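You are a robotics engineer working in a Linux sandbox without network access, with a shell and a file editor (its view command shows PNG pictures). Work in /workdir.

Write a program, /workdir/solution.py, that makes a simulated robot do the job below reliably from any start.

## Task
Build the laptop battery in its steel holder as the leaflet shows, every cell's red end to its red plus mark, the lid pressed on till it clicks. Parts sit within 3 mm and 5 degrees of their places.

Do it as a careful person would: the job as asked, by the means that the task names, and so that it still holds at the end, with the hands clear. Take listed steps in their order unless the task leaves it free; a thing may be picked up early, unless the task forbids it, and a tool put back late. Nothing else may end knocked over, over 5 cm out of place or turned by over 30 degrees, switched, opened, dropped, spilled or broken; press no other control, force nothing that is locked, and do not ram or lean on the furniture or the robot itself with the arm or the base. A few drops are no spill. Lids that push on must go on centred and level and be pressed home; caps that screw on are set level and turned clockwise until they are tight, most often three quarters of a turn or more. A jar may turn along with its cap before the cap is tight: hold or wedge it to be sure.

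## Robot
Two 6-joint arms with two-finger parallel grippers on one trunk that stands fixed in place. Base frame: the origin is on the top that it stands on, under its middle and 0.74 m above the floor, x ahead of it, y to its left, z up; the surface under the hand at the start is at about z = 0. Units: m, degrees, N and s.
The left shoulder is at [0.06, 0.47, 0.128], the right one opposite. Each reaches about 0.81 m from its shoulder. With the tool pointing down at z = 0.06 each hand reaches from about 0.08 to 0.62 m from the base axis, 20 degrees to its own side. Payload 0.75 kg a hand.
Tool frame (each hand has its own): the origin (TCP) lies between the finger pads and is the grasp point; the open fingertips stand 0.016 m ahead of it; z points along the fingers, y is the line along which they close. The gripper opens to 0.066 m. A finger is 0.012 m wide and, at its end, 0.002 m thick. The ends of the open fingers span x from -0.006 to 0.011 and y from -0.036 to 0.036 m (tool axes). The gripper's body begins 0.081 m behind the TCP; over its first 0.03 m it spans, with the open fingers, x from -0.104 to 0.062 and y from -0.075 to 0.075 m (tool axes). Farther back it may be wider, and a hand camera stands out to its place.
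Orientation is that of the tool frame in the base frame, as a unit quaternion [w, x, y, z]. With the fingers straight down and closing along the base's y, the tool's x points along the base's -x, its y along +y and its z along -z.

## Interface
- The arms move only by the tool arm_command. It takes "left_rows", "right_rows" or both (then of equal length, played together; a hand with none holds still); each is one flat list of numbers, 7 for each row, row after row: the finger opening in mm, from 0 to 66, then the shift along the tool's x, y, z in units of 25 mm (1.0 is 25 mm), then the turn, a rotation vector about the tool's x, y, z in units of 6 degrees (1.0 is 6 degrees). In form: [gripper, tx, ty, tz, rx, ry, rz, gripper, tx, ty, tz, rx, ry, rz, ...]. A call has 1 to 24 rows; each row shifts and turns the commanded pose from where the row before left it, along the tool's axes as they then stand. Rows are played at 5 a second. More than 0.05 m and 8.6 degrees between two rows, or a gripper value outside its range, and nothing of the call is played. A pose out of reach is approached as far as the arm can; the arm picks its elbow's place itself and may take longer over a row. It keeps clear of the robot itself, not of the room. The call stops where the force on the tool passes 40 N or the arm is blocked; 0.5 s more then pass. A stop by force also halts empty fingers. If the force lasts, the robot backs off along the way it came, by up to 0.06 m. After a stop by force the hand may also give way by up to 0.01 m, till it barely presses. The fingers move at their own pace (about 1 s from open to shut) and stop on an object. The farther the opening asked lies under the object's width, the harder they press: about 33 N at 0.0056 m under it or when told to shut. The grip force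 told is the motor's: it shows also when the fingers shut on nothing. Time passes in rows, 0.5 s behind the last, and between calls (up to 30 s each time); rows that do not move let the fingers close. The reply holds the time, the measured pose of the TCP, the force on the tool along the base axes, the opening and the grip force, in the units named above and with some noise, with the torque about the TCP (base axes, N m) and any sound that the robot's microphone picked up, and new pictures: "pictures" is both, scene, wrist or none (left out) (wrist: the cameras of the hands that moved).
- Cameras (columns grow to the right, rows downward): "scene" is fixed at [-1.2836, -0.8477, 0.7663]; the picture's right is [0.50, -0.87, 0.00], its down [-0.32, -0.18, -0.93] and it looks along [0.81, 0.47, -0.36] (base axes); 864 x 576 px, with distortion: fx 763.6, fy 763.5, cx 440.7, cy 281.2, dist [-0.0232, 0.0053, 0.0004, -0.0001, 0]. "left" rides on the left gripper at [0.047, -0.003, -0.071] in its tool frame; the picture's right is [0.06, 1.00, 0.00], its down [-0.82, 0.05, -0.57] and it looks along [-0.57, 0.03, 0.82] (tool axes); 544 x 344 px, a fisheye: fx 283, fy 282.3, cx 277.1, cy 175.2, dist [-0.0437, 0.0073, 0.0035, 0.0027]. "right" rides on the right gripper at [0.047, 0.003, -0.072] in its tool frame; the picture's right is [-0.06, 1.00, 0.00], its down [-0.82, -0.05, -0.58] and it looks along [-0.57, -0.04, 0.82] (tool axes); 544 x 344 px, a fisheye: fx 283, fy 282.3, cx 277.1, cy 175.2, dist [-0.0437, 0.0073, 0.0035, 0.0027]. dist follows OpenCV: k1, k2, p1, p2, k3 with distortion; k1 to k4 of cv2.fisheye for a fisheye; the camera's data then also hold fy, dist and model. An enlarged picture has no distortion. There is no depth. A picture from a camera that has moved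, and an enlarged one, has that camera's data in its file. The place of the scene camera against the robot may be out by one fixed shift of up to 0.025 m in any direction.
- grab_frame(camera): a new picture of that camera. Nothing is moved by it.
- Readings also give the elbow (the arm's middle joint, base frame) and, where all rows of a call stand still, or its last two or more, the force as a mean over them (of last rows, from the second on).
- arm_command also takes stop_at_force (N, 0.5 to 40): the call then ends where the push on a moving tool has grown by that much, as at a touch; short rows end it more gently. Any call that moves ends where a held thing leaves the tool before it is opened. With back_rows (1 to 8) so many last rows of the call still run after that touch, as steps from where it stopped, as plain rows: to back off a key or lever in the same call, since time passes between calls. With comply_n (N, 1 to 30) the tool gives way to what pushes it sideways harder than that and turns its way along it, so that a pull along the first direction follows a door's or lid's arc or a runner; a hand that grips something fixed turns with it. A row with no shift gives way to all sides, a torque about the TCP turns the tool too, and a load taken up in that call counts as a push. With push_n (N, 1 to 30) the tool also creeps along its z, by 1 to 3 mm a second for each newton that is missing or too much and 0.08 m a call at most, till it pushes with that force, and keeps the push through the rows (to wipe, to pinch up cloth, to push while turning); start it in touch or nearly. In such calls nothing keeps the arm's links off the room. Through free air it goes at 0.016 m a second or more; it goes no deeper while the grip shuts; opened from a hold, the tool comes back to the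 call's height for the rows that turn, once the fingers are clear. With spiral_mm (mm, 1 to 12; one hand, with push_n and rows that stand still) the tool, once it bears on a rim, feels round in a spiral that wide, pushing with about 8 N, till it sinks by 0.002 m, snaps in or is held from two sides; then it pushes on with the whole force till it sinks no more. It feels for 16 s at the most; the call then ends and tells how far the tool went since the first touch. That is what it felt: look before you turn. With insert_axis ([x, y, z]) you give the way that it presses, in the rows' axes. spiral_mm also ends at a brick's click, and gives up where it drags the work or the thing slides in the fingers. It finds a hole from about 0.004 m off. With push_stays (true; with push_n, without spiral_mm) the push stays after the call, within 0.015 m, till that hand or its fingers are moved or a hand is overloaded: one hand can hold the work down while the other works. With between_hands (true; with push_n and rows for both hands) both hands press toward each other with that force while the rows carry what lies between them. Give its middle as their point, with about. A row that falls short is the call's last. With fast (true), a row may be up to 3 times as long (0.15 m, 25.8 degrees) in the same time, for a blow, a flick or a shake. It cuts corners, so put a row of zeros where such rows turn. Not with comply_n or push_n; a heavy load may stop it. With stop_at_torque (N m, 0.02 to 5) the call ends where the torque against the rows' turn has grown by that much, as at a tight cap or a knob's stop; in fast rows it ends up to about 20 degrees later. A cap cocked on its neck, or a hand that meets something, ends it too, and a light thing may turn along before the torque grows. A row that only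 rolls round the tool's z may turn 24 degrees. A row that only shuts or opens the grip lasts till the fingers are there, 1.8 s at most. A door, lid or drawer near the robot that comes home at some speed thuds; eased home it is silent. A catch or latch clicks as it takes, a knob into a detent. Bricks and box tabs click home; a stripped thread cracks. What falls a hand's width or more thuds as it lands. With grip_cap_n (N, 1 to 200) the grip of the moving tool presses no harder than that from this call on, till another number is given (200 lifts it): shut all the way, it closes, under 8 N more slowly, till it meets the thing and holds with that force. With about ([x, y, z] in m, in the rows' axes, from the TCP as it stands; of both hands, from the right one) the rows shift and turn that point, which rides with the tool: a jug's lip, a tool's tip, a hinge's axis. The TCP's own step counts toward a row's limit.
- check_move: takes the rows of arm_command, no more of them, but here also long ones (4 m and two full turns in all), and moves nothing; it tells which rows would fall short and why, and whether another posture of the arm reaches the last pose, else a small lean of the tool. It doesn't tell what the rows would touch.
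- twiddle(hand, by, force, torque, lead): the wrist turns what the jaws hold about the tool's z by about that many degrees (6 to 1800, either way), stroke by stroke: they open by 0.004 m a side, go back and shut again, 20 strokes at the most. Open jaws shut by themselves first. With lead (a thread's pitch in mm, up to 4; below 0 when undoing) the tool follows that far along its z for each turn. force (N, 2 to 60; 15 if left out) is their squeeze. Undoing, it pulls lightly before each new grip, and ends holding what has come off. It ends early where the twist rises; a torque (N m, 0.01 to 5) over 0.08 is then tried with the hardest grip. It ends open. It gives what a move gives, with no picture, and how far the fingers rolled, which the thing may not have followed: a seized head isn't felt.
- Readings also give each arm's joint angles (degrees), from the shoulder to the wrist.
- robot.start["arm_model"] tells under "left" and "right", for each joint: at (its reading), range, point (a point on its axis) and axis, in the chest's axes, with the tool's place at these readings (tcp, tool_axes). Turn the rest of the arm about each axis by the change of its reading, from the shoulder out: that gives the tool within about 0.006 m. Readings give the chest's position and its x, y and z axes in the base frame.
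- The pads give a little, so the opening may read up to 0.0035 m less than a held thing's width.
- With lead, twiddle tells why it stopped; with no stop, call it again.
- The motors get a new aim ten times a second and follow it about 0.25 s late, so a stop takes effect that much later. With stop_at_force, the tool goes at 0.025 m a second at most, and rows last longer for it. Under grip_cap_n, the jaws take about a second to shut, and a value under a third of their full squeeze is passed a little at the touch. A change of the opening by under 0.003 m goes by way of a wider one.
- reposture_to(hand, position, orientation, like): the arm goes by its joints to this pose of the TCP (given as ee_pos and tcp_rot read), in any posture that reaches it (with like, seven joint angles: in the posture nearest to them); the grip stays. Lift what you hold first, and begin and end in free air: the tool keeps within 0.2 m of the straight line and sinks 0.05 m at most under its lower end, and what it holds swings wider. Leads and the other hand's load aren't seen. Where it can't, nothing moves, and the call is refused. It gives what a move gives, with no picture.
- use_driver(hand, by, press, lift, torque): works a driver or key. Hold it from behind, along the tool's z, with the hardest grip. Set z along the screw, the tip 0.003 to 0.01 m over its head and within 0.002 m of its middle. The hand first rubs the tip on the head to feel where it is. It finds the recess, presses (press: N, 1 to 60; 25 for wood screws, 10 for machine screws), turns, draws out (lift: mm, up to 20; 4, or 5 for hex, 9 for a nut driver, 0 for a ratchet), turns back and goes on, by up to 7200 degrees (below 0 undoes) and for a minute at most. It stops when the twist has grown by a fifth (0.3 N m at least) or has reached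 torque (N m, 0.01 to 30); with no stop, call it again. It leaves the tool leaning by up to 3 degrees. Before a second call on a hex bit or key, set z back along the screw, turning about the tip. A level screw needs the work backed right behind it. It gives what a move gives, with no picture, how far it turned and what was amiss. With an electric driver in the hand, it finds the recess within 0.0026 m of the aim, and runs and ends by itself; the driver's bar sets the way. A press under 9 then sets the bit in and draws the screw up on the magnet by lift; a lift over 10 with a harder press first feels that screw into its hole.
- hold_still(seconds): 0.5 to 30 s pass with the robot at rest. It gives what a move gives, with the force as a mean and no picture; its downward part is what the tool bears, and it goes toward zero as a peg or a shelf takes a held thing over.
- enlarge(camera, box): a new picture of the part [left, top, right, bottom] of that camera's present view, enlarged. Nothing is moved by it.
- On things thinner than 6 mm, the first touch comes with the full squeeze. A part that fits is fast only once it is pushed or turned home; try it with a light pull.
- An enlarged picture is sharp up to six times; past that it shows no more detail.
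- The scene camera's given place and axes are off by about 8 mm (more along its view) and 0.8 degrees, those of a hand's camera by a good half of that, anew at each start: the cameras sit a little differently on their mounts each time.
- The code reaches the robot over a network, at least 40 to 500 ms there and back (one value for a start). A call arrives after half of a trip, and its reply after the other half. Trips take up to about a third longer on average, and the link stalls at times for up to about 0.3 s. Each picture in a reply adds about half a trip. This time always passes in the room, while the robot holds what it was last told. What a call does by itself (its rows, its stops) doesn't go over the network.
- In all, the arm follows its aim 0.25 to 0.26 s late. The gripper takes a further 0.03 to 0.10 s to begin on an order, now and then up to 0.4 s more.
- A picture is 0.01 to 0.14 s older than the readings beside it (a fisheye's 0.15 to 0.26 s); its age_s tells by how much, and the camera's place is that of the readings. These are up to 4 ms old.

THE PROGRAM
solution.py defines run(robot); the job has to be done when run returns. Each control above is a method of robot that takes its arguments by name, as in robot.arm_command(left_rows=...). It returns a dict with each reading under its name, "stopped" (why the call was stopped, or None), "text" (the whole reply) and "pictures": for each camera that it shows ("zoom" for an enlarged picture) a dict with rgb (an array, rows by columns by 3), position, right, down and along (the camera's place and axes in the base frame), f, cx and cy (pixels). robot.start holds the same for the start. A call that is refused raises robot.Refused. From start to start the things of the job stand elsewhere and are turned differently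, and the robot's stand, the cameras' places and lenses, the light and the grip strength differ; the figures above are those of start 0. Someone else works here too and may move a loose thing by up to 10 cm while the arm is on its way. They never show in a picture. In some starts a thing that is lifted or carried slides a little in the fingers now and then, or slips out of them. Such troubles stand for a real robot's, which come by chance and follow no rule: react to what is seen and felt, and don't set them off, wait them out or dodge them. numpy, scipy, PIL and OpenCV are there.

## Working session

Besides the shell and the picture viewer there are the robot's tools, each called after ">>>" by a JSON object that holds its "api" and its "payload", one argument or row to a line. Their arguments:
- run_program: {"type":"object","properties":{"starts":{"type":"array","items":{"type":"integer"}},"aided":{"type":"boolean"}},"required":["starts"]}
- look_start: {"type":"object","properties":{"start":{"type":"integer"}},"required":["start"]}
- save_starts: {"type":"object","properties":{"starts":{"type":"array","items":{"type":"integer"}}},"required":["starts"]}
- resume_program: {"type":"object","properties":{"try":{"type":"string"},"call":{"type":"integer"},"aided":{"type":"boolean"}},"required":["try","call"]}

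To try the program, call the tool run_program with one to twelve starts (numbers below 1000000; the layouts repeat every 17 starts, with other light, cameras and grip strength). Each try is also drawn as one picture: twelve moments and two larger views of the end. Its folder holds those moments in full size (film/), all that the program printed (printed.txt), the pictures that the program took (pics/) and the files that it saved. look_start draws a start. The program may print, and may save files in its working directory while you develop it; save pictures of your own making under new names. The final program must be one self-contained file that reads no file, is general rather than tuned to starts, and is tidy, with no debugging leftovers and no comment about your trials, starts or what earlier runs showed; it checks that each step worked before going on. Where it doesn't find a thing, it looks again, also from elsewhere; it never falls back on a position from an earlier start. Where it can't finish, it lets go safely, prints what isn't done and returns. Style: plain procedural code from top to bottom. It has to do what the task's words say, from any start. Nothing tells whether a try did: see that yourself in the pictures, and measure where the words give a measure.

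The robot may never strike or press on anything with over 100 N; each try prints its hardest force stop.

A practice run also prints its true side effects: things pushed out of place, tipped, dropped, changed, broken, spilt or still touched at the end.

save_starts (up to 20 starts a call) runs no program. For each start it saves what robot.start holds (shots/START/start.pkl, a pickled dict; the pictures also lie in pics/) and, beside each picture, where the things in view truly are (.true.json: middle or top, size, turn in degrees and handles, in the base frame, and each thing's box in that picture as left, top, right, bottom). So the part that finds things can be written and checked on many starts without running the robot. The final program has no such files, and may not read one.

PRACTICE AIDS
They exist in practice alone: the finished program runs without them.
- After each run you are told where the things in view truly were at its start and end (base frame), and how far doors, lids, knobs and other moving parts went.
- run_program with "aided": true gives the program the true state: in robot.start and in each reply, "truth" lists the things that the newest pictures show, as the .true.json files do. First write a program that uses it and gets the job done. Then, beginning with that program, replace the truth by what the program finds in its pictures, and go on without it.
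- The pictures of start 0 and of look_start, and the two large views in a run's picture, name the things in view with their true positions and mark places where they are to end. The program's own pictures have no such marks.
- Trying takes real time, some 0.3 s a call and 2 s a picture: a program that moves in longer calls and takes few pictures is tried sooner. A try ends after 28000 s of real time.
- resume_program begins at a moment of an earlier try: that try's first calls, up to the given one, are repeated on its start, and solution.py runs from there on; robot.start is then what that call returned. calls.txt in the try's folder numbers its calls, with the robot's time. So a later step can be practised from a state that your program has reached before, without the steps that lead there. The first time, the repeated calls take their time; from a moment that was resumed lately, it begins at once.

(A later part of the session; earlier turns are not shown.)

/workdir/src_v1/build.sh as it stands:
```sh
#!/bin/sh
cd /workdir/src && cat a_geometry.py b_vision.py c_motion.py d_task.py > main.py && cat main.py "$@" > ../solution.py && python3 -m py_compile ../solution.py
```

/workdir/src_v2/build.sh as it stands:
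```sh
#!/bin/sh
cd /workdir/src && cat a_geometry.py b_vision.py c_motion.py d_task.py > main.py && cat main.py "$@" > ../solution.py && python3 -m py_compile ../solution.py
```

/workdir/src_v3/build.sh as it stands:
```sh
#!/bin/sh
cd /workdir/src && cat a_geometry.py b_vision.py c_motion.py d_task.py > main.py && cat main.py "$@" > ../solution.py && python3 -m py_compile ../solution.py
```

```bash
cd /workdir; ls; wc -l src/*; cat build.sh src/build.sh 2>/dev/null; ls runs | tail -20
```

```text
__pycache__
dev
mont.py
pics
runs
shots
solution.py
src
src_v1
src_v2
src_v3
src_v4
src_v5
start0
tools_layout.py
    19 src/_state.py
   163 src/a_geometry.py
   212 src/b_vision.py
    81 src/ba.py
    31 src/ba2.py
    13 src/bp.py
    16 src/bt.py
    16 src/bt2.py
     2 src/build.sh
   210 src/c_motion.py
     8 src/cm.py
    15 src/cs.py
   198 src/d_find.py
    36 src/dims.py
     9 src/dr.py
     9 src/e1.py
    28 src/e10.py
    24 src/e11.py
     9 src/e2.py
     9 src/e3.py
    29 src/e4.py
    25 src/e5.py
    26 src/e6.py
    25 src/e7.py
    23 src/e8.py
     9 src/e9.py
   439 src/e_task.py
     5 src/ed.py
     9 src/gl.py
    19 src/hs.py
    14 src/jt.py
    15 src/lay.py
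    15 src/ld.py
  1222 src/main.py
    34 src/mk.py
     6 src/nv.py
     8 src/pl.py
     8 src/raw.py
    10 src/rp.py
     1 src/seed.py
    17 src/sl.py
    17 src/sm.py
    15 src/st.py
    24 src/t1.py
     8 src/t10.py
    15 src/t11.py
    18 src/t12.py
    18 src/t13.py
    10 src/t2.py
     9 src/t3.py
    13 src/t4.py
    14 src/t5.py
    17 src/t6.py
    17 src/t7.py
    18 src/t8.py
    33 src/t9.py
    30 src/t9b.py
     8 src/tr.py
    61 src/v.py
    71 src/z_dev.py
  3483 total
#!/bin/sh
cd /workdir/src && cat a_geometry.py b_vision.py c_motion.py d_find.py e_task.py > main.py && cat main.py "$@" > ../solution.py && python3 -m py_compile ../solution.py
029_start0
030_start22
030_start23
030_start25
030_start26
031_start22
032_start34
032_start35
032_start36
032_start37
032_start38
032_start39
032_start40
032_start41
032_start42
032_start43
032_start44
032_start45
033_start42
034_start42
```

```bash
cd /workdir; cat src/a_geometry.py src/b_vision.py
```

```text
"""Build the six-cell laptop battery in its steel holder, guided by the two hand cameras.

Lengths are in mm and angles in degrees. A pose is a 4 x 4 matrix in the base frame. A thing's x
points to the battery's plus end, its y to the rear and its z up. A hand's origin lies between the
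ends of its fingers; its z points up the fingers, and its x is the way its camera looks.
"""
import cv2
import numpy as np
from numpy.linalg import inv, norm
from scipy.ndimage import gaussian_filter1d
from scipy.spatial import ConvexHull
from scipy.spatial.transform import Rotation


# ---------------------------------------------------------------- poses

def pose(x=0.0, y=0.0, z=0.0, yaw=0.0, pitch=0.0, roll=0.0):
    out = np.eye(4)
    out[:3, :3] = Rotation.from_euler("ZYX", [yaw, pitch, roll], degrees=True).as_matrix()
    out[:3, 3] = x, y, z
    return out


def from_twist(twist):
    out = np.eye(4)
    out[:3, :3] = Rotation.from_rotvec(twist[3:], degrees=True).as_matrix()
    out[:3, 3] = twist[:3]
    return out


def to_twist(frame):
    return np.r_[frame[:3, 3], Rotation.from_matrix(frame[:3, :3]).as_rotvec(degrees=True)]


def moved(frame, points):
    return np.asarray(points, float) @ frame[:3, :3].T + frame[:3, 3]


def put_at(frame, point):
    return pose(*(point - frame[:3, 3])) @ frame


def yaw_of(frame):
    return np.degrees(np.arctan2(frame[1, 0], frame[0, 0]))


def level(frame, z=0.0):
    return pose(frame[0, 3], frame[1, 3], z, yaw_of(frame))


def unit(vectors):
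    return vectors / (norm(vectors, axis=-1, keepdims=True) + 1e-12)


# ---------------------------------------------------------------- shapes of the things

def solid(points, tint):
    """A convex body of one colour, with its faces and the edges between them."""
    points = np.array(points, float)
    hull = ConvexHull(points)
    ends, sides = [], []
    for i, neighbours in enumerate(hull.neighbors):
        for k, j in enumerate(neighbours):
            if i < j and hull.equations[i, :3] @ hull.equations[j, :3] < 0.9999:
                ends.append(np.delete(hull.simplices[i], k))
                sides.append(hull.equations[[i, j]])
    middle = points.mean(0)
    return {"points": points, "ends": np.array(ends), "sides": np.array(sides), "tint": tint, "middle": middle,
            "radius": norm(points - middle, axis=1).max(), "planes": np.unique(hull.equations.round(6), axis=0)}


def corners(xs, ys, zs):
    return [(x, y, z) for x in xs for y in ys for z in zs]


def box(xs, ys, zs, tint):
    return solid(corners(xs, ys, zs), tint)


def rod(profile, tint):
    angles = np.radians(np.arange(0, 360, 12))
    return solid([(x, radius * np.cos(a), radius * np.sin(a)) for x, radius in profile for a in angles], tint)


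def holder_shape():
    shape = [box((-125, 125), (-48, 48), (0, 12), "steel"), box((-99.7, 99.7), (-46.95, -36.05), (12, 12.1), "yellow")]
    bar = [(0, 12), (0, 16.2), (1.9, 18.3), (4.6, 18.3), (4.6, 12)]
    for a in (-1, 1):
        for b in (-1, 1):
            shape.append(solid([(a * (107.8 + d), b * y, z) for d, z in bar for y in (12.3, 28.4)], "blue"))
            shape.append(solid([(a * x, b * (28.3 + d), z) for d, z in bar for x in (91.6, 112.4)], "blue"))
    return shape


def shell_shape():
    shape = [box((-106.9, 106.9), (-27.45, 27.45), (0, 2), "black"), box((-105, 105), (15.7, 17.8), (2, 10.5), "black"),
             box((-105, 105), (-6.3, -3.8), (2, 10.5), "black"), box((-105.1, 105.1), (20.45, 25.65), (2, 9.2), "white")]
    wall = [(0, 0), (0, 11.6), (0.5, 12.1), (1.5, 12.1), (1.5, 0)]
    for a in (-1, 1):
        shape.append(solid([(x, a * (27.5 - d), z) for d, z in wall for x in (-106.4, 106.4)], "black"))
        shape.append(solid([(a * (106.9 - d), y, z) for d, z in wall for y in (-27, 27)], "black"))
        shape.append(box((a * 57.1, a * 105.1), (17.8, 20.45), (2, 9.2), "white"))
        shape += [box((a * PITCH / 2 + b * 2.1, a * PITCH / 2 + b * 3), (-26, 16), (2, 8), "black") for b in (-1, 1)]
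    for x in (-PITCH, 0, PITCH):
        for y in (REAR_ROW, FRONT_ROW):
            shape += [box((x + 15.5, x + 30.1), (y - 6.4, y + 6.45), (2, 2.03), "red"),
                      box((x + 18.05, x + 27.45), (y - 0.25, y + 1.85), (2, 2.05), "white"),
                      box((x + 21.7, x + 23.8), (y - 3.95, y + 5.6), (2, 2.05), "white"),
                      box((x - 27.5, x - 23.15), (y + 0.7, y + 2.85), (2, 2.05), "white")]
    return shape


def fingertips(opening):
    return [solid(corners((-5, 5), (a * (opening / 2 - 0.15), a * (opening / 2 + 1.45)), (0,))
                  + corners((-9, 14), (a * (opening / 2 + 2.4), a * (opening / 2 + 14.35)), (24,)), "black") for a in (-1, 1)]


def fingers(opening):
    """Somewhat more than what the fingers hide from their camera."""
    shape, y = [], opening / 2 - 0.2
    for a in (-1, 1):
        shape.append(solid(corners((-5.4, 5.4), (a * (y - 0.3), a * (y + 2)), (0,))
                           + corners((-16.5, 28.5), (a * (y + 5), a * (y + 36)), (56,)), "hidden"))
        shape.append(box((-16.5, 22.5), (a * (y + 8), a * (y + 45)), (41, 76), "hidden"))
    return shape


PITCH, REAR_ROW, FRONT_ROW = 71.9, 6.0, -16.0
SHAPES = {
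    "holder": holder_shape(),
    "shell": shell_shape(),
    "rack": [box((-105, 105), (-30, 30), (0, 5), "tan"), box((-19, 99), (-4, 4), (5, 13), "tan"),
             box((-92.7, -83.7), (-24, 24), (5, 13), "tan"), box((-52.7, -43.7), (-24, 24), (5, 13), "tan")],
    "plate": [box((-1.8, 1.8), (-19.8, 19.8), (15, 17), "ivory"), box((-0.8, 0.8), (-19.8, 19.8), (0, 4.5), "ivory"),
              box((-1.8, 1.8), (-19.8, -17.8), (4.5, 15), "ivory"), box((-1.8, 1.8), (17.8, 19.8), (4.5, 15), "ivory"),
              box((-1.8, 1.8), (-17.8, 17.8), (4.5, 15), "steel")],
    "board": [box((-55, 55), (-0.8, 0.8), (0, 16), "olive"), box((-13.1, 13.1), (0.8, 5.6), (10.2, 16.4), "blue")],
    "cell": [rod(((-32.3, 8.4), (-31.7, 9), (20.5, 9)), "green"), rod(((20.5, 9), (31, 9)), "red"),
             rod(((-32.45, 7.4), (-32.3, 7.4)), "metal")],
    "lid": [solid(corners((-109, 109), (-29.5, 29.5), (0, 13.7)) + corners((-108.7, 108.7), (-29.2, 29.2), (14,)), "black"),
            box((-48.6, 22.25), (-5.2, 4.6), (14, 14.1), "white")],
}

# The mix of red, green and blue that rises on entering a body of each tint.
CONTRAST = {"red": (1, -0.5, -0.5), "green": (-0.8, 1, -0.2), "blue": (-1, 0, 1), "yellow": (0.5, 0.5, -1), "tan": (1, 0, -1),
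            "black": (-0.33, -0.33, -0.33), "white": (0, 0.5, 0.5), "ivory": (-0.5, 0, 1), "olive": (-1.2, 2, -0.8),
            "metal": (0.8, -1, 0.2)}
FAINT = ("metal", "olive")

# Where the parts stand in the parts rack.
RACKED = {"plate 1": pose(-88.2, 0, 5), "plate 2": pose(-48.2, 0, 5), "board": pose(40, 0.2, 5)}
# Where the shell belongs on the holder and the other parts on the shell, in the leaflet's order.
SEATS = {"shell": pose(0, 0, 12), "plate 1": pose(-PITCH / 2, -5, 2), "plate 2": pose(PITCH / 2, -5, 2),
         "board": pose(0, 19.4, 2),
         "cell 1": pose(PITCH, REAR_ROW, 11), "cell 2": pose(0, REAR_ROW, 11), "cell 3": pose(-PITCH, REAR_ROW, 11),
         "cell 4": pose(PITCH, FRONT_ROW, 11), "cell 5": pose(0, FRONT_ROW, 11), "cell 6": pose(-PITCH, FRONT_ROW, 11),
         "lid": pose(0, 0, 7.6)}


def kind(name):
    return name.split()[0]


# ---------------------------------------------------------------- pictures

def project(picture, points):
    if picture.get("model") != "fisheye":
        return picture["f"] * points[:, :2] / np.maximum(points[:, 2:], 1e-3) + (picture["cx"], picture["cy"])
    radius = norm(points[:, :2], axis=1, keepdims=True) + 1e-9
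    angle = np.arctan2(radius, points[:, 2:])
    bent = angle * np.polyval([*picture["dist"][::-1], 1], angle ** 2)
    return points[:, :2] * bent / radius * (picture["f"], picture["fy"]) + (picture["cx"] - 0.5, picture["cy"] - 0.5)


def rays(picture, pixels):
    if picture.get("model") != "fisheye":
        return unit(np.c_[(pixels - (picture["cx"], picture["cy"])) / picture["f"], np.ones(len(pixels))])
    flat = (pixels - (picture["cx"] - 0.5, picture["cy"] - 0.5)) / (picture["f"], picture["fy"])
    angle = bent = norm(flat, axis=1, keepdims=True)
    for _ in range(8):
        angle = bent / np.polyval([*picture["dist"][::-1], 1], angle ** 2)
    return np.c_[unit(flat) * np.sin(angle), np.cos(angle)]


def sample(image, pixels):
    pixels = pixels.astype(np.float32)
    return cv2.remap(image.astype(np.float32), pixels[..., 0], pixels[..., 1], cv2.INTER_LINEAR, borderMode=cv2.BORDER_REPLICATE)


def in_picture(picture, pixels):
    return np.all((pixels > 4) & (pixels < np.array(picture["rgb"].shape[1::-1]) - 5), axis=-1)


def cast(scene, directions):
    """Distance and tint of what each ray meets first; the scene lists (pose before the camera, shape)."""
    depth, tint = np.full(len(directions), np.inf), np.full(len(directions), "", "U8")
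    for frame, shape in scene:
        eye, ways = inv(frame)[:3, 3], directions @ frame[:3, :3]
        for body in shape:
            toward = body["middle"] - eye
            near = np.flatnonzero(toward @ toward - (ways @ toward) ** 2 < body["radius"] ** 2)
            if len(near):
                slope = ways[near] @ body["planes"][:, :3].T + 1e-12
                reach = -(body["planes"] @ np.r_[eye, 1]) / slope
                enter, leave = np.where(slope < 0, reach, -np.inf).max(1), np.where(slope > 0, reach, np.inf).min(1)
                hit = (enter < leave) & (enter > 0) & (enter < depth[near])
                depth[near[hit]], tint[near[hit]] = enter[hit], body["tint"]
    return depth, tint


def outline(picture, frame, model, others):
    """Points of the model's visible colour borders, with their inward direction in the picture and their contrast.

    A point is worth the more, the fewer others share its tint and direction.
    """
    found = [np.zeros((0, 12))]
    tints = []
    for place, shape in model:
        eye = inv(frame @ place)[:, 3]
        for body in shape:
            if body["tint"] in CONTRAST:
                facing = body["sides"] @ eye > 0
                for a, b in body["points"][body["ends"][facing[:, 0] != facing[:, 1]]]:
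                    count = int(min(150, picture["f"] * norm(unit(a - eye[:3]) - unit(b - eye[:3])) / 5 + 0.7))
                    a, b, middle = moved(place, [a, b, body["middle"]])
                    points = a + np.outer((np.arange(count) + 0.5) / max(count, 1), b - a)
                    found.append(np.c_[points, np.tile(np.r_[b - a, middle, CONTRAST[body["tint"]]], (count, 1))])
                    tints += [body["tint"]] * count
    found = np.vstack(found)
    seen = moved(frame, found[:, :3])
    keep = in_picture(picture, project(picture, seen)) & (seen[:, 2] > 10)
    points, along, middle, contrast = np.hsplit(found[keep], 4)
    seen, tints = seen[keep], np.array(tints, "U8")[keep]
    pixels = project(picture, seen)
    inward = unit(project(picture, moved(frame, points + 1e-3 * along)) - pixels) @ [[0, 1], [-1, 0]]
    inward *= np.sign(np.sum((project(picture, moved(frame, points + 1e-3 * (middle - points))) - pixels) * inward, 1))[:, None]
    scene = [(frame @ place, shape) for place, shape in model] + others
    depth, met = cast(scene, rays(picture, np.vstack([pixels, pixels + 1.5 * inward, pixels - 1.5 * inward])))
    _, inside, outside = np.split(met, 3)
    keep = (depth[:len(seen)] > norm(seen, axis=1) - 0.5) & (inside == tints) & (outside != tints) & (outside != "hidden")
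    group = np.unique(np.char.add(tints, np.abs(along).argmax(1).astype(str))[keep], return_inverse=True)[1]
    return {"picture": picture, "points": points[keep], "pixels": pixels[keep], "inward": inward[keep], "contrast": contrast[keep],
            "tints": tints[keep], "worth": np.bincount(group)[group] ** -0.5}


def find_edges(border, reach):
    """Adds where the picture shows each point of the border, within reach pixels, and how clearly."""
    steps = np.arange(-reach - 3, reach + 3.01, 0.5)
    line = border["pixels"][:, None] + steps[:, None] * border["inward"][:, None]
    beside = (border["inward"] @ [[0, 1], [-1, 0]])[:, None]
    colours = sum(sample(border["picture"]["rgb"], line + side * beside) for side in (-1.5, 0, 1.5)) / 3
    rise = 2 * gaussian_filter1d(np.sum(colours * border["contrast"][:, None], 2), 1.6, order=1, mode="nearest")
    before, here, after, steps = rise[:, 5:-7], rise[:, 6:-6], rise[:, 7:-5], steps[6:-6]
    peaks = np.where((here >= before) & (here > after), here, 0)
    best = np.arange(len(here)), np.argmax(peaks * np.exp(-0.5 * (steps / (0.8 * reach)) ** 2), 1)
    fine = 0.25 * (after - before)[best] / np.maximum((2 * here - before - after)[best], 1e-6)
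    shift = np.where(peaks[best] > 0, steps[best[1]] + fine, 0)
    border.update(edges=border["pixels"] + shift[:, None] * border["inward"], clear=np.clip((peaks[best] - 1) / 3, 0, 1),
                  reach=np.full(len(shift), reach))


def fit(views, model, placed, doubt, guess, reaches):
    """Finds the numbers x for which the model, at placed(view, x) before the camera, lies on the pictures' edges.

    doubt is how far from zero each number is likely to be.
    """
    x, stiffness = np.array(guess, float), np.diag(np.array(doubt, float) ** -2)
    for reach in reaches:
        borders = [(view, outline(picture, placed(view, x), model, view["others"])) for view in views for picture in view["pictures"]]
        borders = [(view, border) for view, border in borders if len(border["points"]) > 5]
        if not borders:
            break
        for view, border in borders:
            zoom = border["picture"]["f"] / view["pictures"][0]["f"]
            find_edges(border, max(3, round(reach * zoom ** (1 if reach > 3 else 0.5))))
        clear, scale = (np.concatenate([border[key] for _, border in borders]) for key in ("clear", "reach"))
        for width in (1, 0.7, 0.5, 0.35, 0.25, 0.25):
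            misses = misfit(borders, placed, x)
            slopes = np.transpose([(misfit(borders, placed, x + step) - misses) / 1e-3 for step in 1e-3 * np.eye(len(x))])
            weights = clear / (1 + (misses / (width * scale)) ** 2) ** 2 / 4
            x -= np.linalg.solve(slopes.T @ (weights[:, None] * slopes) + stiffness, slopes.T @ (weights * misses) + stiffness @ x)
    return x


def misfit(borders, placed, x):
    return np.concatenate([np.sum((project(b["picture"], moved(placed(view, x), b["points"])) - b["edges"]) * b["inward"], 1)
                           for view, b in borders])


def contrast_at(border, pixels):
    """How plainly, from -1 to 1, the picture shows each point of the border at those pixels."""
    image = cv2.GaussianBlur(border["picture"]["rgb"].astype(np.float32), (0, 0), 1.2)
    rise = sample(image, pixels + 2 * border["inward"]) - sample(image, pixels - 2 * border["inward"])
    return np.tanh(np.sum(rise * border["contrast"], -1) / 15)


def shown(view, model, frame):
    """How plainly, up to 1, the view shows the borders of all the model's tints at that pose before the camera."""
    borders = [outline(picture, frame, model, view["others"]) for picture in view["pictures"]]
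    borders = [dict(border, plain=contrast_at(border, border["pixels"][None])[0]) for border in borders if len(border["points"]) > 5]
    if not borders:
        return 0.0
    plain, worth, tints = (np.concatenate([border[key] for border in borders]) for key in ("plain", "worth", "tints"))
    names, counts = np.unique(tints, return_counts=True)
    scores = [max(0.03, np.average(plain[tints == name], weights=worth[tints == name])) for name in names]
    return np.exp(np.average(np.log(scores), weights=np.minimum(counts, 10) * ~np.isin(names, FAINT) + 1e-6))


def scan(view, model, frame, spans, step):
    """The twist, on a grid of that step within the spans, at which the model's outline shows the most contrast."""
    picture = view["pictures"][0]
    border = outline(picture, frame, model, view["others"])
    if len(border["points"]) <= 5:
        return np.zeros(6)
    few = np.unique((np.cumsum(border["worth"]) * 250 / border["worth"].sum()).astype(int), return_index=True)[1]
    worth = np.maximum(border["worth"], border["worth"].sum() / 250)[few]
    border.update({key: border[key][few] for key in ("points", "inward", "contrast")})
    steps = [step] * 3 + [np.degrees(step / norm(border["points"], axis=1).max())] * 3
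    axes = [size * np.arange(-int(span / size), int(span / size) + 1) for span, size in zip(spans, steps)]
    shifts, twists, scores = np.array(corners(*axes[:3])), [], []
    for turn in corners(*axes[3:]):
        cloud = moved(from_twist((0, 0, 0) + turn), border["points"]) + shifts[:, None]
        pixels = project(picture, moved(frame, cloud.reshape(-1, 3))).reshape(len(shifts), -1, 2)
        twists.append(np.c_[shifts, np.tile(turn, (len(shifts), 1))])
        scores.append(np.average(contrast_at(border, pixels), 1, worth))
    return np.vstack(twists)[np.argmax(np.concatenate(scores) - 0.003 * norm(np.vstack(twists), axis=1))]


def tint_masks(rgb):
    """The pixels of each tint, judged against the grey of the table."""
    colours = cv2.GaussianBlur(rgb.astype(np.float32), (0, 0), 0.7) + 8
    red, blue, light = np.log(colours[..., 0] / colours[..., 1]), np.log(colours[..., 2] / colours[..., 1]), colours.mean(2)
    grey = (np.abs(red) < 0.2) & (np.abs(blue) < 0.2) & (light > 0.7 * np.percentile(light, 80))
    if grey.any():
        red, blue, light = red - np.median(red[grey]), blue - np.median(blue[grey]), light / np.median(light[grey])
    return {"red": (red > 0.35) & (blue > -0.3), "green": (red < -0.3) & (blue < 0.05), "blue": (blue > 0.2) & (red < -0.1),
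            "yellow": (blue < -0.45) & (red > -0.05) & (red < 0.3), "tan": (blue > -0.45) & (blue < -0.13) & (red > 0.03) & (red < 0.3),
            "black": (light < 0.6) & (np.abs(red) < 0.3) & (np.abs(blue) < 0.3)}


def match(views, shape, height, tints, middle, span, count):
    """The likeliest level poses of a shape, as (score, pose), in a map of the table made from the views."""
    step, rim = 2.5, 2.5 * round(max(norm(body["points"], axis=1).max() for body in shape) / 2.5 + 8)
    xs, ys = np.meshgrid(*(np.arange(m - span - rim, m + span + rim, step) for m in middle))
    maps, cover = np.zeros((len(tints),) + xs.shape, np.float32), np.full(xs.shape, 1e-6, np.float32)
    for view in views:
        picture = view["pictures"][0]
        points = moved(inv(view["camera"]), np.c_[xs.ravel(), ys.ravel(), np.full(xs.size, height)])
        pixels = project(picture, points)
        free = in_picture(picture, pixels) & (cast(view["others"], unit(points))[1] == "")
        weight = (free * ((view["camera"][2, 3] - height) / norm(points, axis=1)) ** 6).reshape(xs.shape)
        masks = tint_masks(picture["rgb"])
        maps += [weight * sample(masks[tint], pixels.reshape(xs.shape + (2,))) for tint in tints]
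        cover += weight
    us, vs = np.meshgrid(*[np.arange(-rim, rim + 0.1, step)] * 2)
    plan = cast([(pose(z=-1e5), shape)], unit(np.c_[us.ravel(), vs.ravel(), np.full(us.size, -1e5)]))[1].reshape(us.shape)
    yaws = np.arange(0, 360, 3)
    scores = np.zeros((len(yaws), len(xs) - len(us) + 1, xs.shape[1] - len(us) + 1), np.float32)
    for tint, seen in zip(tints, maps / cover):
        mask = (plan == tint).astype(np.float32)
        stencil = cv2.GaussianBlur(mask, (0, 0), 1.5) - 0.9 * cv2.GaussianBlur(mask, (0, 0), 5)
        stencil /= np.sum(stencil * mask)
        for k, yaw in enumerate(yaws):
            turned = cv2.warpAffine(stencil, cv2.getRotationMatrix2D((rim / step, rim / step), -float(yaw), 1), stencil.shape)
            scores[k] += np.log(np.clip(cv2.matchTemplate(seen, turned, cv2.TM_CCORR), 1e-3, None)) / len(tints)
    xs, ys = xs[:scores.shape[1], :scores.shape[2]] + rim, ys[:scores.shape[1], :scores.shape[2]] + rim
    found = []
    for _ in range(count):
        k, i, j = np.unravel_index(scores.argmax(), scores.shape)
        found.append((np.exp(scores[k, i, j]), pose(xs[i, j], ys[i, j], 0, yaws[k])))
        apart = np.abs(moved(inv(found[-1][1]), np.stack([xs, ys, 0 * xs], -1)))
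        scores[:, (apart[..., 0] < rim) & (apart[..., 1] < rim / 4)] = -np.inf
    return found
```

```bash
cd /workdir; cat src/c_motion.py src/d_find.py
```

```text
# ---------------------------------------------------------------- moving an arm

UPPER_ARM, FOREARM, WRIST = 305.94, 300.0, 199.8
HAND = pose(2.5, 0, 16, pitch=180)  # the hand's frame in the tool's
STRAIGHT = pose(pitch=90)[:3, :3]  # the tool's axes when the wrist is not bent


def joints_at(arm, hand):
    tool = hand @ inv(HAND)
    x, y, z = wrist = tool[:3, 3] - WRIST * tool[:3, 2] - arm["shoulder"]
    elbow = np.arccos(np.clip((wrist @ wrist - UPPER_ARM ** 2 - FOREARM ** 2) / (2 * UPPER_ARM * FOREARM), -1, 1))
    lift = -np.arctan2(z, np.hypot(x, y)) - np.arctan2(FOREARM * np.sin(elbow), UPPER_ARM + FOREARM * np.cos(elbow))
    forearm = Rotation.from_euler("ZY", [np.arctan2(y, x), lift + elbow])
    twist, bend, roll = (forearm.inv() * Rotation.from_matrix(tool[:3, :3] @ STRAIGHT.T)).as_euler("XYX")
    if np.cos(twist) < 0:
        twist, bend, roll = twist - np.pi * np.sign(twist), -bend, roll - np.pi * np.sign(roll)
    return np.degrees([np.arctan2(y, x), lift, elbow, twist, bend, roll])


def hand_at(arm, joints):
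    frame = pose(*arm["shoulder"], joints[0], joints[1]) @ pose(UPPER_ARM, pitch=joints[2]) @ pose(FOREARM)
    frame[:3, :3] = frame[:3, :3] @ Rotation.from_euler("XYX", joints[3:], degrees=True).as_matrix() @ STRAIGHT
    return frame @ pose(z=WRIST) @ HAND


def reading(arm, name):
    return np.array(arm["reply"][arm["side"] + "_" + name])


def read_pose(arm):
    """The hand's pose as the motors tell it."""
    tool = pose(*1000 * reading(arm, "ee_pos"))
    tool[:3, :3] = Rotation.from_quat(np.roll(reading(arm, "tcp_rot"), -1)).as_matrix()
    return tool @ HAND


def hand_pose(arm):
    """The hand's pose with the joints' errors taken out."""
    return hand_at(arm, joints_at(arm, read_pose(arm)) + arm["errors"])


def rows_through(arm, goals, stride=25, turn=8):
    rows, tool = [], read_pose(arm) @ inv(HAND)
    for goal in goals:
        goal = hand_at(arm, joints_at(arm, goal) - arm["errors"]) @ inv(HAND)
        way = to_twist(inv(tool) @ goal)
        count = int(max(norm(way[:3]) / stride, norm(way[3:]) / turn)) + 1
        for k in range(count):
            shift = Rotation.from_rotvec(-way[3:] * k / count, degrees=True).apply(way[:3] / count)
            rows.append([arm["opening"], *shift / 25, *way[3:] / count / 6])
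        tool = goal
    return rows


def play(arm, rows, **options):
    for first in range(0, len(rows), 24):
        flat = [float(value) for row in rows[first:first + 24] for value in row]
        arm["reply"] = arm["robot"].arm_command(**{arm["side"] + "_rows": flat}, **options)
        if arm["reply"]["stopped"]:
            raise RuntimeError(arm["reply"]["stopped"])
        if "leant on" in arm["reply"]["text"]:
            raise RuntimeError("an arm has touched something")


def rest(arm, count):
    return [[arm["opening"], 0, 0, 0, 0, 0, 0]] * count


def go(arm, *goals, stride=25):
    play(arm, rows_through(arm, goals, stride) + rest(arm, 1))
    arm["strain"] = arm["strain"] + to_twist(inv(hand_pose(arm)) @ goals[-1])


def set_opening(arm, opening, **options):
    arm["opening"] = opening
    play(arm, rest(arm, 4), **options)


def outward(arm, point):
    return unit((point - arm["shoulder"]) * (1, 1, 0))


def from_shoulder(arm, frame):
    return norm(frame[:2, 3] - arm["shoulder"][:2])


def rise(arm, height):
    """Lifts the hand slowly by at least that much, leaning the aim against the sag toward the shoulder."""
    start = hand_pose(arm)
    go(arm, pose(*5 * outward(arm, start[:3, 3]) + (0, 0, 14)) @ start, pose(*6 * outward(arm, start[:3, 3]) + (0, 0, height + 14)) @ start, stride=6)
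    short = start[2, 3] + height - hand_pose(arm)[2, 3]
    if short > 3:
        go(arm, pose(z=short + 3) @ hand_pose(arm), stride=6)


def hub(arm):
    """A place on the arm's own side where the hand can turn freely, clear of the mast and the shoulder."""
    return pose(160, 220 * arm["sign"], 70, -90 * arm["sign"])


def route(arm, goal):
    """A way to the goal that stays above the things on the table and makes its large turns at the hub."""
    now, middle = hand_pose(arm), hub(arm)
    first, last = (pose(z=max(0, middle[2, 3] - end[2, 3])) @ end for end in (now, goal))
    turn = norm(to_twist(inv(now) @ goal)[3:])
    if norm(goal[:2, 3] - now[:2, 3]) < 170 and turn < 40:
        return [first, last, goal]
    return [first, put_at(now, middle[:3, 3])] + [middle] * int(turn > 120) + [put_at(goal, middle[:3, 3]), last, goal]


def travel(arm, goal):
    go(arm, *route(arm, goal))


def swing(arm, goal):
    """Goes to the goal by the joints, which lets the wrist bend the other way."""
    joints = joints_at(arm, goal) - arm["errors"]
    tool = hand_at(arm, joints) @ inv(HAND)
    arm["reply"] = arm["robot"].reposture_to(hand=arm["side"], position=(tool[:3, 3] / 1000).tolist(), like=np.insert(joints, 2, 0).tolist(),
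                                             orientation=np.roll(Rotation.from_matrix(tool[:3, :3]).as_quat(), 1).tolist())
    if arm["reply"]["stopped"]:
        raise RuntimeError(arm["reply"]["stopped"])


def in_reach(arm, goals):
    flat = [float(value) for row in rows_through(arm, goals, 1000, 90) for value in row]
    return "short" not in arm["robot"].check_move(**{arm["side"] + "_rows": flat})["text"]


def park(arm):
    spot = pose(220, 330 * arm["sign"], 180, -90 * arm["sign"])
    if norm(spot[:3, 3] - hand_pose(arm)[:3, 3]) > 60:
        travel(arm, spot)


def inch(arm, goal, way, step, gain=0.55, slack=1.0):
    """One short step along the way, which also makes up for part of the error across it.

    Errors that are smaller than the jerk of a sticking joint are left alone.
    """
    now = hand_pose(arm)
    error, up = goal[:3, 3] - now[:3, 3], now[:3, 2]
    error -= error @ way * way
    across = np.cross((0, 0, 1), outward(arm, now[:3, 3]))
    swing, twist = error @ across, to_twist(goal @ inv(now))[3:] @ up
    error -= swing * across
    swing, twist = swing * (abs(swing) > 0.4 * slack), twist * (abs(twist) > 0.15 * slack)
    turn = gain * (np.degrees(np.cross(swing * across, up) / (WRIST + 16)) + twist * up)
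    go(arm, put_at(from_twist(np.r_[0, 0, 0, turn]) @ now, now[:3, 3] + gain * (error + swing * across) + step * way))
    if "out of reach" in arm["reply"]["text"]:
        raise RuntimeError("the hand cannot get there")


def glide(arm, goal, up=(0, 0, 1), mouth=0.0, force=6.5, beyond=0.0):
    """Lowers the hand to the goal, or up to `beyond` past it, till it bears on something; gives its height above the goal.

    Just over the height `mouth` it slows down till it is lined up.
    """
    up, forces = np.array(up, float), []
    for _ in range(70):
        error = goal[:3, 3] - hand_pose(arm)[:3, 3]
        height = -error @ up
        forces.append(reading(arm, "contact_force"))
        push = forces[-1] - np.median(forces[:7], 0)
        touching = push @ up > 2 or norm(push) > 4
        if not touching:
            arm["strain"] = np.zeros(6)
        if height < 0.5 - beyond or push @ up > force:
            break
        astray = 0 < mouth < height < mouth + 4 and norm(error + height * up) > 0.8
        inch(arm, goal, -up, 0.5 if astray else np.clip(0.09 * height, 1.5, 5), 0 if touching or height < mouth - 4 else 0.55)
    return height


def slide(arm, way, length, gain=0.0):
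    """Moves the hand sideways by that length, or till what it holds meets a wall."""
    start, free = hand_pose(arm), reading(arm, "contact_force")
    for _ in range(16):
        if (hand_pose(arm) - start)[:3, 3] @ way > length or (free - reading(arm, "contact_force")) @ way > 6:
            break
        inch(arm, start, way, 1, gain)


def drag(arm, spot, way, length):
    """Sets the shut fingers on what lies at the spot, and draws it that far along the way under a light push."""
    ahead = way * np.sign(way @ outward(arm, spot))
    goal = pose(*spot, np.degrees(np.arctan2(ahead[1], ahead[0])), 10)
    arm["opening"] = 0
    travel(arm, pose(z=32) @ goal)
    glide(arm, goal, force=3, beyond=8)
    for _ in range(int(length / 2) + 12):
        if (hand_pose(arm)[:3, 3] - spot) @ way > length:
            break
        lift = np.clip(0.3 * (reading(arm, "contact_force")[2] - 3), -0.8, 2.5)
        go(arm, pose(*2 * way + (0, 0, lift)) @ hand_pose(arm))
    rise(arm, 25)


def press(arm, way, force):
    """Presses along the way with that force; tells whether something was heard to snap in."""
    play(arm, rest(arm, 12), push_n=force, insert_axis=(way @ (hand_pose(arm) @ inv(HAND))[:3, :3]).tolist())
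    return any(sound in str(arm["reply"].get("heard")) for sound in ("snap", "click"))


def ease(arm, lift=0.0):
    """Takes back what the aim has gone past the hand since it touched, so that the arm stops pushing."""
    go(arm, pose(z=lift) @ hand_pose(arm) @ from_twist(-arm["strain"]))
    arm["strain"] = np.zeros(6)


# ---------------------------------------------------------------- finding things

SHOWN = 0.35  # the least score at which a thing counts as seen
# For each kind: the height of its tell-tale colours, those colours, the height of its origin and the least score in a map.
LOOKS = {"shell": (5, ("red", "black"), 0, 0.35), "lid": (10, ("black",), 0, 0.4), "rack": (5, ("tan",), 0, 0.35),
         "cell": (15, ("green", "red"), 14, 0.4)}


def new_arm(robot, side, built):
    """An arm's state. Each arm keeps its own map of the things; both share the list of parts that are built in."""
    sign = 1 if side == "left" else -1
    arm = {"robot": robot, "side": side, "sign": sign, "shoulder": np.array([60.0, 470 * sign, 128]), "reply": robot.start,
           "errors": np.zeros(6), "strain": np.zeros(6), "opening": 66, "held": None, "things": {}, "shell": SEATS["shell"],
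           "built": built}
    picture = robot.start["pictures"][side]
    camera = pose(*1000 * np.array(picture["position"]))
    camera[:3, :3] = Rotation.from_matrix(np.c_[picture["right"], picture["down"], picture["along"]]).as_matrix()
    arm["eye"] = inv(read_pose(arm)) @ camera
    return arm


def look(arm, zoom=0, toward=None):
    """A view from the hand's camera; zoom adds an enlargement, that many pixels wide, round a point."""
    play(arm, rest(arm, 2), pictures="wrist")
    pictures, hand = [arm["reply"]["pictures"][arm["side"]]], hand_pose(arm)
    if zoom:
        middle = project(pictures[0], moved(inv(hand @ arm["eye"]), [toward]))[0]
        left, top = np.clip(middle - zoom / 2, 0, np.array(pictures[0]["rgb"].shape[1::-1]) - zoom).astype(int).tolist()
        pictures.append(arm["robot"].enlarge(camera=arm["side"], box=[left, top, left + zoom, top + zoom])["pictures"]["zoom"])
    gap = GRIPS[kind(arm["held"])]["width"] if arm["held"] else arm["opening"]
    return {"pictures": pictures, "hand": hand, "camera": hand @ arm["eye"], "joints": joints_at(arm, read_pose(arm)),
            "others": [(inv(arm["eye"]), fingers(gap))]}


def measure(view, things, names, doubt, *searches, riders=(), least=SHOWN):
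    """Corrects the poses of the named things, as one rigid group, if the view shows them; tells how plainly it does.

    doubt and each search hold three shifts and three turns along the axes of the first thing.
    Riders go along with the group and hide parts of it.
    """
    first, lens = things[names[0]], inv(view["camera"])
    model = [(inv(first) @ things[name], SHAPES[kind(name)]) for name in names]
    model += [(inv(first) @ things[name], [dict(body, tint="hidden") for body in SHAPES[kind(name)]]) for name in riders]
    names = [*names, *riders]
    view = dict(view, others=view["others"] + [(lens @ things[name], SHAPES[kind(name)]) for name in things if name not in names])
    guess = np.eye(4)
    for spans in searches:
        guess = guess @ from_twist(scan(view, model, lens @ first @ guess, spans, norm((lens @ first)[:3, 3]) / 100))
    found = first @ from_twist(fit([view], model, lambda _, x: lens @ first @ from_twist(x), doubt, to_twist(guess), (5, 3, 3, 2)))
    score = shown(view, model, lens @ found)
    if score > least:
        things.update({name: found @ place for name, (place, _) in zip(names, model)})
    return score


def find_fingers(arm):
    """Corrects where the camera sits on the hand, from its view of the open fingers."""
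    view = dict(look(arm, 250, moved(hand_pose(arm), (0, 0, 5))), others=[])
    model, frame = [(np.eye(4), fingertips(66))], inv(arm["eye"])
    guess = scan(view, model, frame, (16, 16, 18, 0, 0, 0), 1.3)
    found = frame @ from_twist(fit([view], model, lambda _, x: frame @ from_twist(x), (8, 8, 8, 0.3, 0.3, 0.3), guess, (4, 3, 2)))
    if shown(view, model, found) < 0.6:
        return False
    arm["eye"] = inv(found)
    return True


def find_holder(arm):
    """The holder's rough pose, and the views from above that it took to find it."""
    views = []
    travel(arm, pose(z=110) @ hub(arm))
    for x, y in ((160, 30), (230, 70), (150, 120), (160, -60)):
        go(arm, pose(x, y * arm["sign"], 180, -90 * arm["sign"], 15 + y / 10))
        views.append(look(arm))
        if arm["held"]:
            views[-1]["others"].append((inv(arm["eye"]) @ arm["grasp"], SHAPES[kind(arm["held"])]))
        score, holder = match(views, SHAPES["holder"], 14, ("blue", "yellow"), (150, 0), 170, 1)[0]
        if score > 0.6:
            return holder, views
    raise RuntimeError("the holder was not found")


def calibrate(arm):
    """Finds the holder, and the errors of the arm's joints from views of it."""
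    holder, views = find_holder(arm)
    views = views[-1:]

    def placed(view, x):
        camera = hand_at(arm, view["joints"] + x[:6]) @ pose(pitch=x[6], roll=x[7]) @ arm["eye"]
        return inv(camera) @ holder @ pose(x[8], x[9], 0, x[10])

    model, doubt = [(np.eye(4), SHAPES["holder"])], (0.7, 1, 1, 3, 2, 3, 0.4, 0.4, 30, 30, 6)
    x = fit(views, model, placed, doubt, np.r_[arm["errors"], np.zeros(5)], (14, 10, 6, 3))
    fingers_found = False
    for spot in (pose(10, 0, 110), pose(20, 0, 45), pose(-45, 0, 55), pose(0, 0, 75, 60 * arm["sign"])):
        arm["errors"] = x[:6]
        go(arm, holder @ pose(x[8], x[9]) @ facing(arm, holder) @ spot)
        fingers_found = fingers_found or find_fingers(arm)
        views.append(look(arm))
        x = fit(views, model, placed, doubt, x, (24, 16, 10, 6, 3, 2))
        if min(shown(view, model, placed(view, x)) for view in views) < 0.6:
            raise RuntimeError("the holder is not where it was seen")
    if not fingers_found:
        raise RuntimeError(f"the {arm['side']} camera does not show its fingers")
    arm["errors"], arm["eye"] = x[:6], pose(pitch=x[6], roll=x[7]) @ arm["eye"]
    arm["things"]["holder"] = holder @ pose(x[8], x[9], 0, x[10])


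def survey(arm):
    """Views that cover the table on the arm's side."""
    views = []
    arm["opening"] = 66
    travel(arm, pose(z=110) @ hub(arm))
    for x, y in ((220, 250), (170, 330), (60, 270), (170, 130), (150, 30)):
        go(arm, pose(x, y * arm["sign"], 200, -90 * arm["sign"], min(20, 10 + y / 10)))
        views.append(look(arm))
    return views


def confirm(views, wanted, spot):
    """The score and the pose of a thing near that spot, on the table or on top of something, in the view that shows most of it."""
    model = [(spot, SHAPES[wanted])]
    view = max(views, key=lambda view: len(outline(view["pictures"][0], inv(view["camera"]), model, view["others"])["points"]))
    sight, tries = view["camera"][:3, 3] - spot[:3, 3], []
    for raised in (0,) if wanted == "rack" else (0, 10, 20):
        for yaw in (0, 180) if wanted in ("lid", "rack") else (0,):
            group = {wanted: pose(*sight * raised / sight[2]) @ spot @ pose(yaw=yaw)}
            if wanted == "rack":
                group["board"] = group["rack"] @ RACKED["board"]
            tilt = 0.5 + raised / 2
            score = measure(view, group, list(group), (8, 8, 3, 0.01 if wanted == "cell" else tilt, tilt, 4), (9, 9, 0, 0, 0, 4))
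            tries.append((score - raised / 300, group[wanted]))
        if max(score for score, _ in tries) > 0.8:
            break
    return max(tries, key=lambda found: found[0])


def spot_things(arm, views, wanted):
    """The poses of the loose things of that kind that the views show, the plainest first."""
    height, tints, base, least = LOOKS[wanted]
    found = match(views, SHAPES[wanted], height, tints, (140, 170 * arm["sign"]), 320, 9 if wanted == "cell" else 4)
    found = [confirm(views, wanted, pose(z=base) @ spot) for score, spot in found if score > least]
    spots = [seat_of(arm, name) for name in arm["built"] if kind(name) == wanted]
    count = len(spots)
    for score, spot in sorted(found, key=lambda found: -found[0]):
        on_holder = np.all(np.abs(moved(inv(arm["things"]["holder"]), spot[:3, 3])[:2]) < (140, 65))
        if score > (0.78 if wanted == "cell" and not on_holder else 0.62) and all(norm(spot[:2, 3] - other[:2, 3]) > 14 for other in spots):
            spots.append(spot)
    return spots[count:]


def take_stock(arm):
    """Makes the arm's map of the loose things anew."""
    views, things = survey(arm), arm["things"]
    loose = [name for name in SEATS if name not in arm["built"]]
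    for name in loose + ["rack"]:
        things.pop(name, None)
    for wanted in LOOKS:
        names = [name for name in loose + ["rack"] * ("board" in loose) if kind(name) == wanted]
        if names:
            things.update(zip(names, sorted(spot_things(arm, views, wanted)[:len(names)], key=lambda spot: -from_shoulder(arm, spot))))
    if "rack" in things:
        things.update({name: things["rack"] @ RACKED[name] for name in loose if name in RACKED})


def seat_of(arm, name):
    holder = arm["things"]["holder"]
    return holder @ SEATS[name] if name == "shell" else holder @ arm["shell"] @ SEATS[name]


def see_holder(arm, view, span=0):
    """Corrects the pose of the holder, and of the shell in its corners; tells whether the view shows them."""
    built, holder = arm["built"], level(arm["things"]["holder"])
    things = dict(arm["things"], holder=holder)
    things.update({name: holder @ arm["shell"] @ (np.eye(4) if name == "shell" else SEATS[name]) for name in built})
    if measure(view, things, ["holder"] + built[:1], (4, 4, 1, 0.3, 0.3, 2), (span, span, 0, 0, 0, span / 6), riders=built[1:]) < 0.55:
        return False
    if built:
        measure(view, things, ["holder"], (0.7, 0.7, 0.01, 0.01, 0.01, 0.3), riders=built)
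        measure(view, things, ["shell"], (0.7, 0.7, 0.01, 0.01, 0.01, 0.3), riders=built[1:])
        arm["shell"] = inv(things["holder"]) @ things["shell"]
    arm["things"].update(things)
    return True


def view_holder(arm, x, zoom=0, toward=(0, 0, 0)):
    """A view of the holder with the open hand over its x; follows the holder if it has been moved."""
    arm["opening"] = 66
    for _ in range(3):
        holder = arm["things"]["holder"]
        travel(arm, holder @ pose(x, 0, 56) @ facing(arm, holder))
        view = look(arm, zoom, moved(holder, toward))
        if see_holder(arm, view, 14):
            return view
        arm["things"]["holder"] = find_holder(arm)[0]
    raise RuntimeError("the holder is not where it was seen")
```

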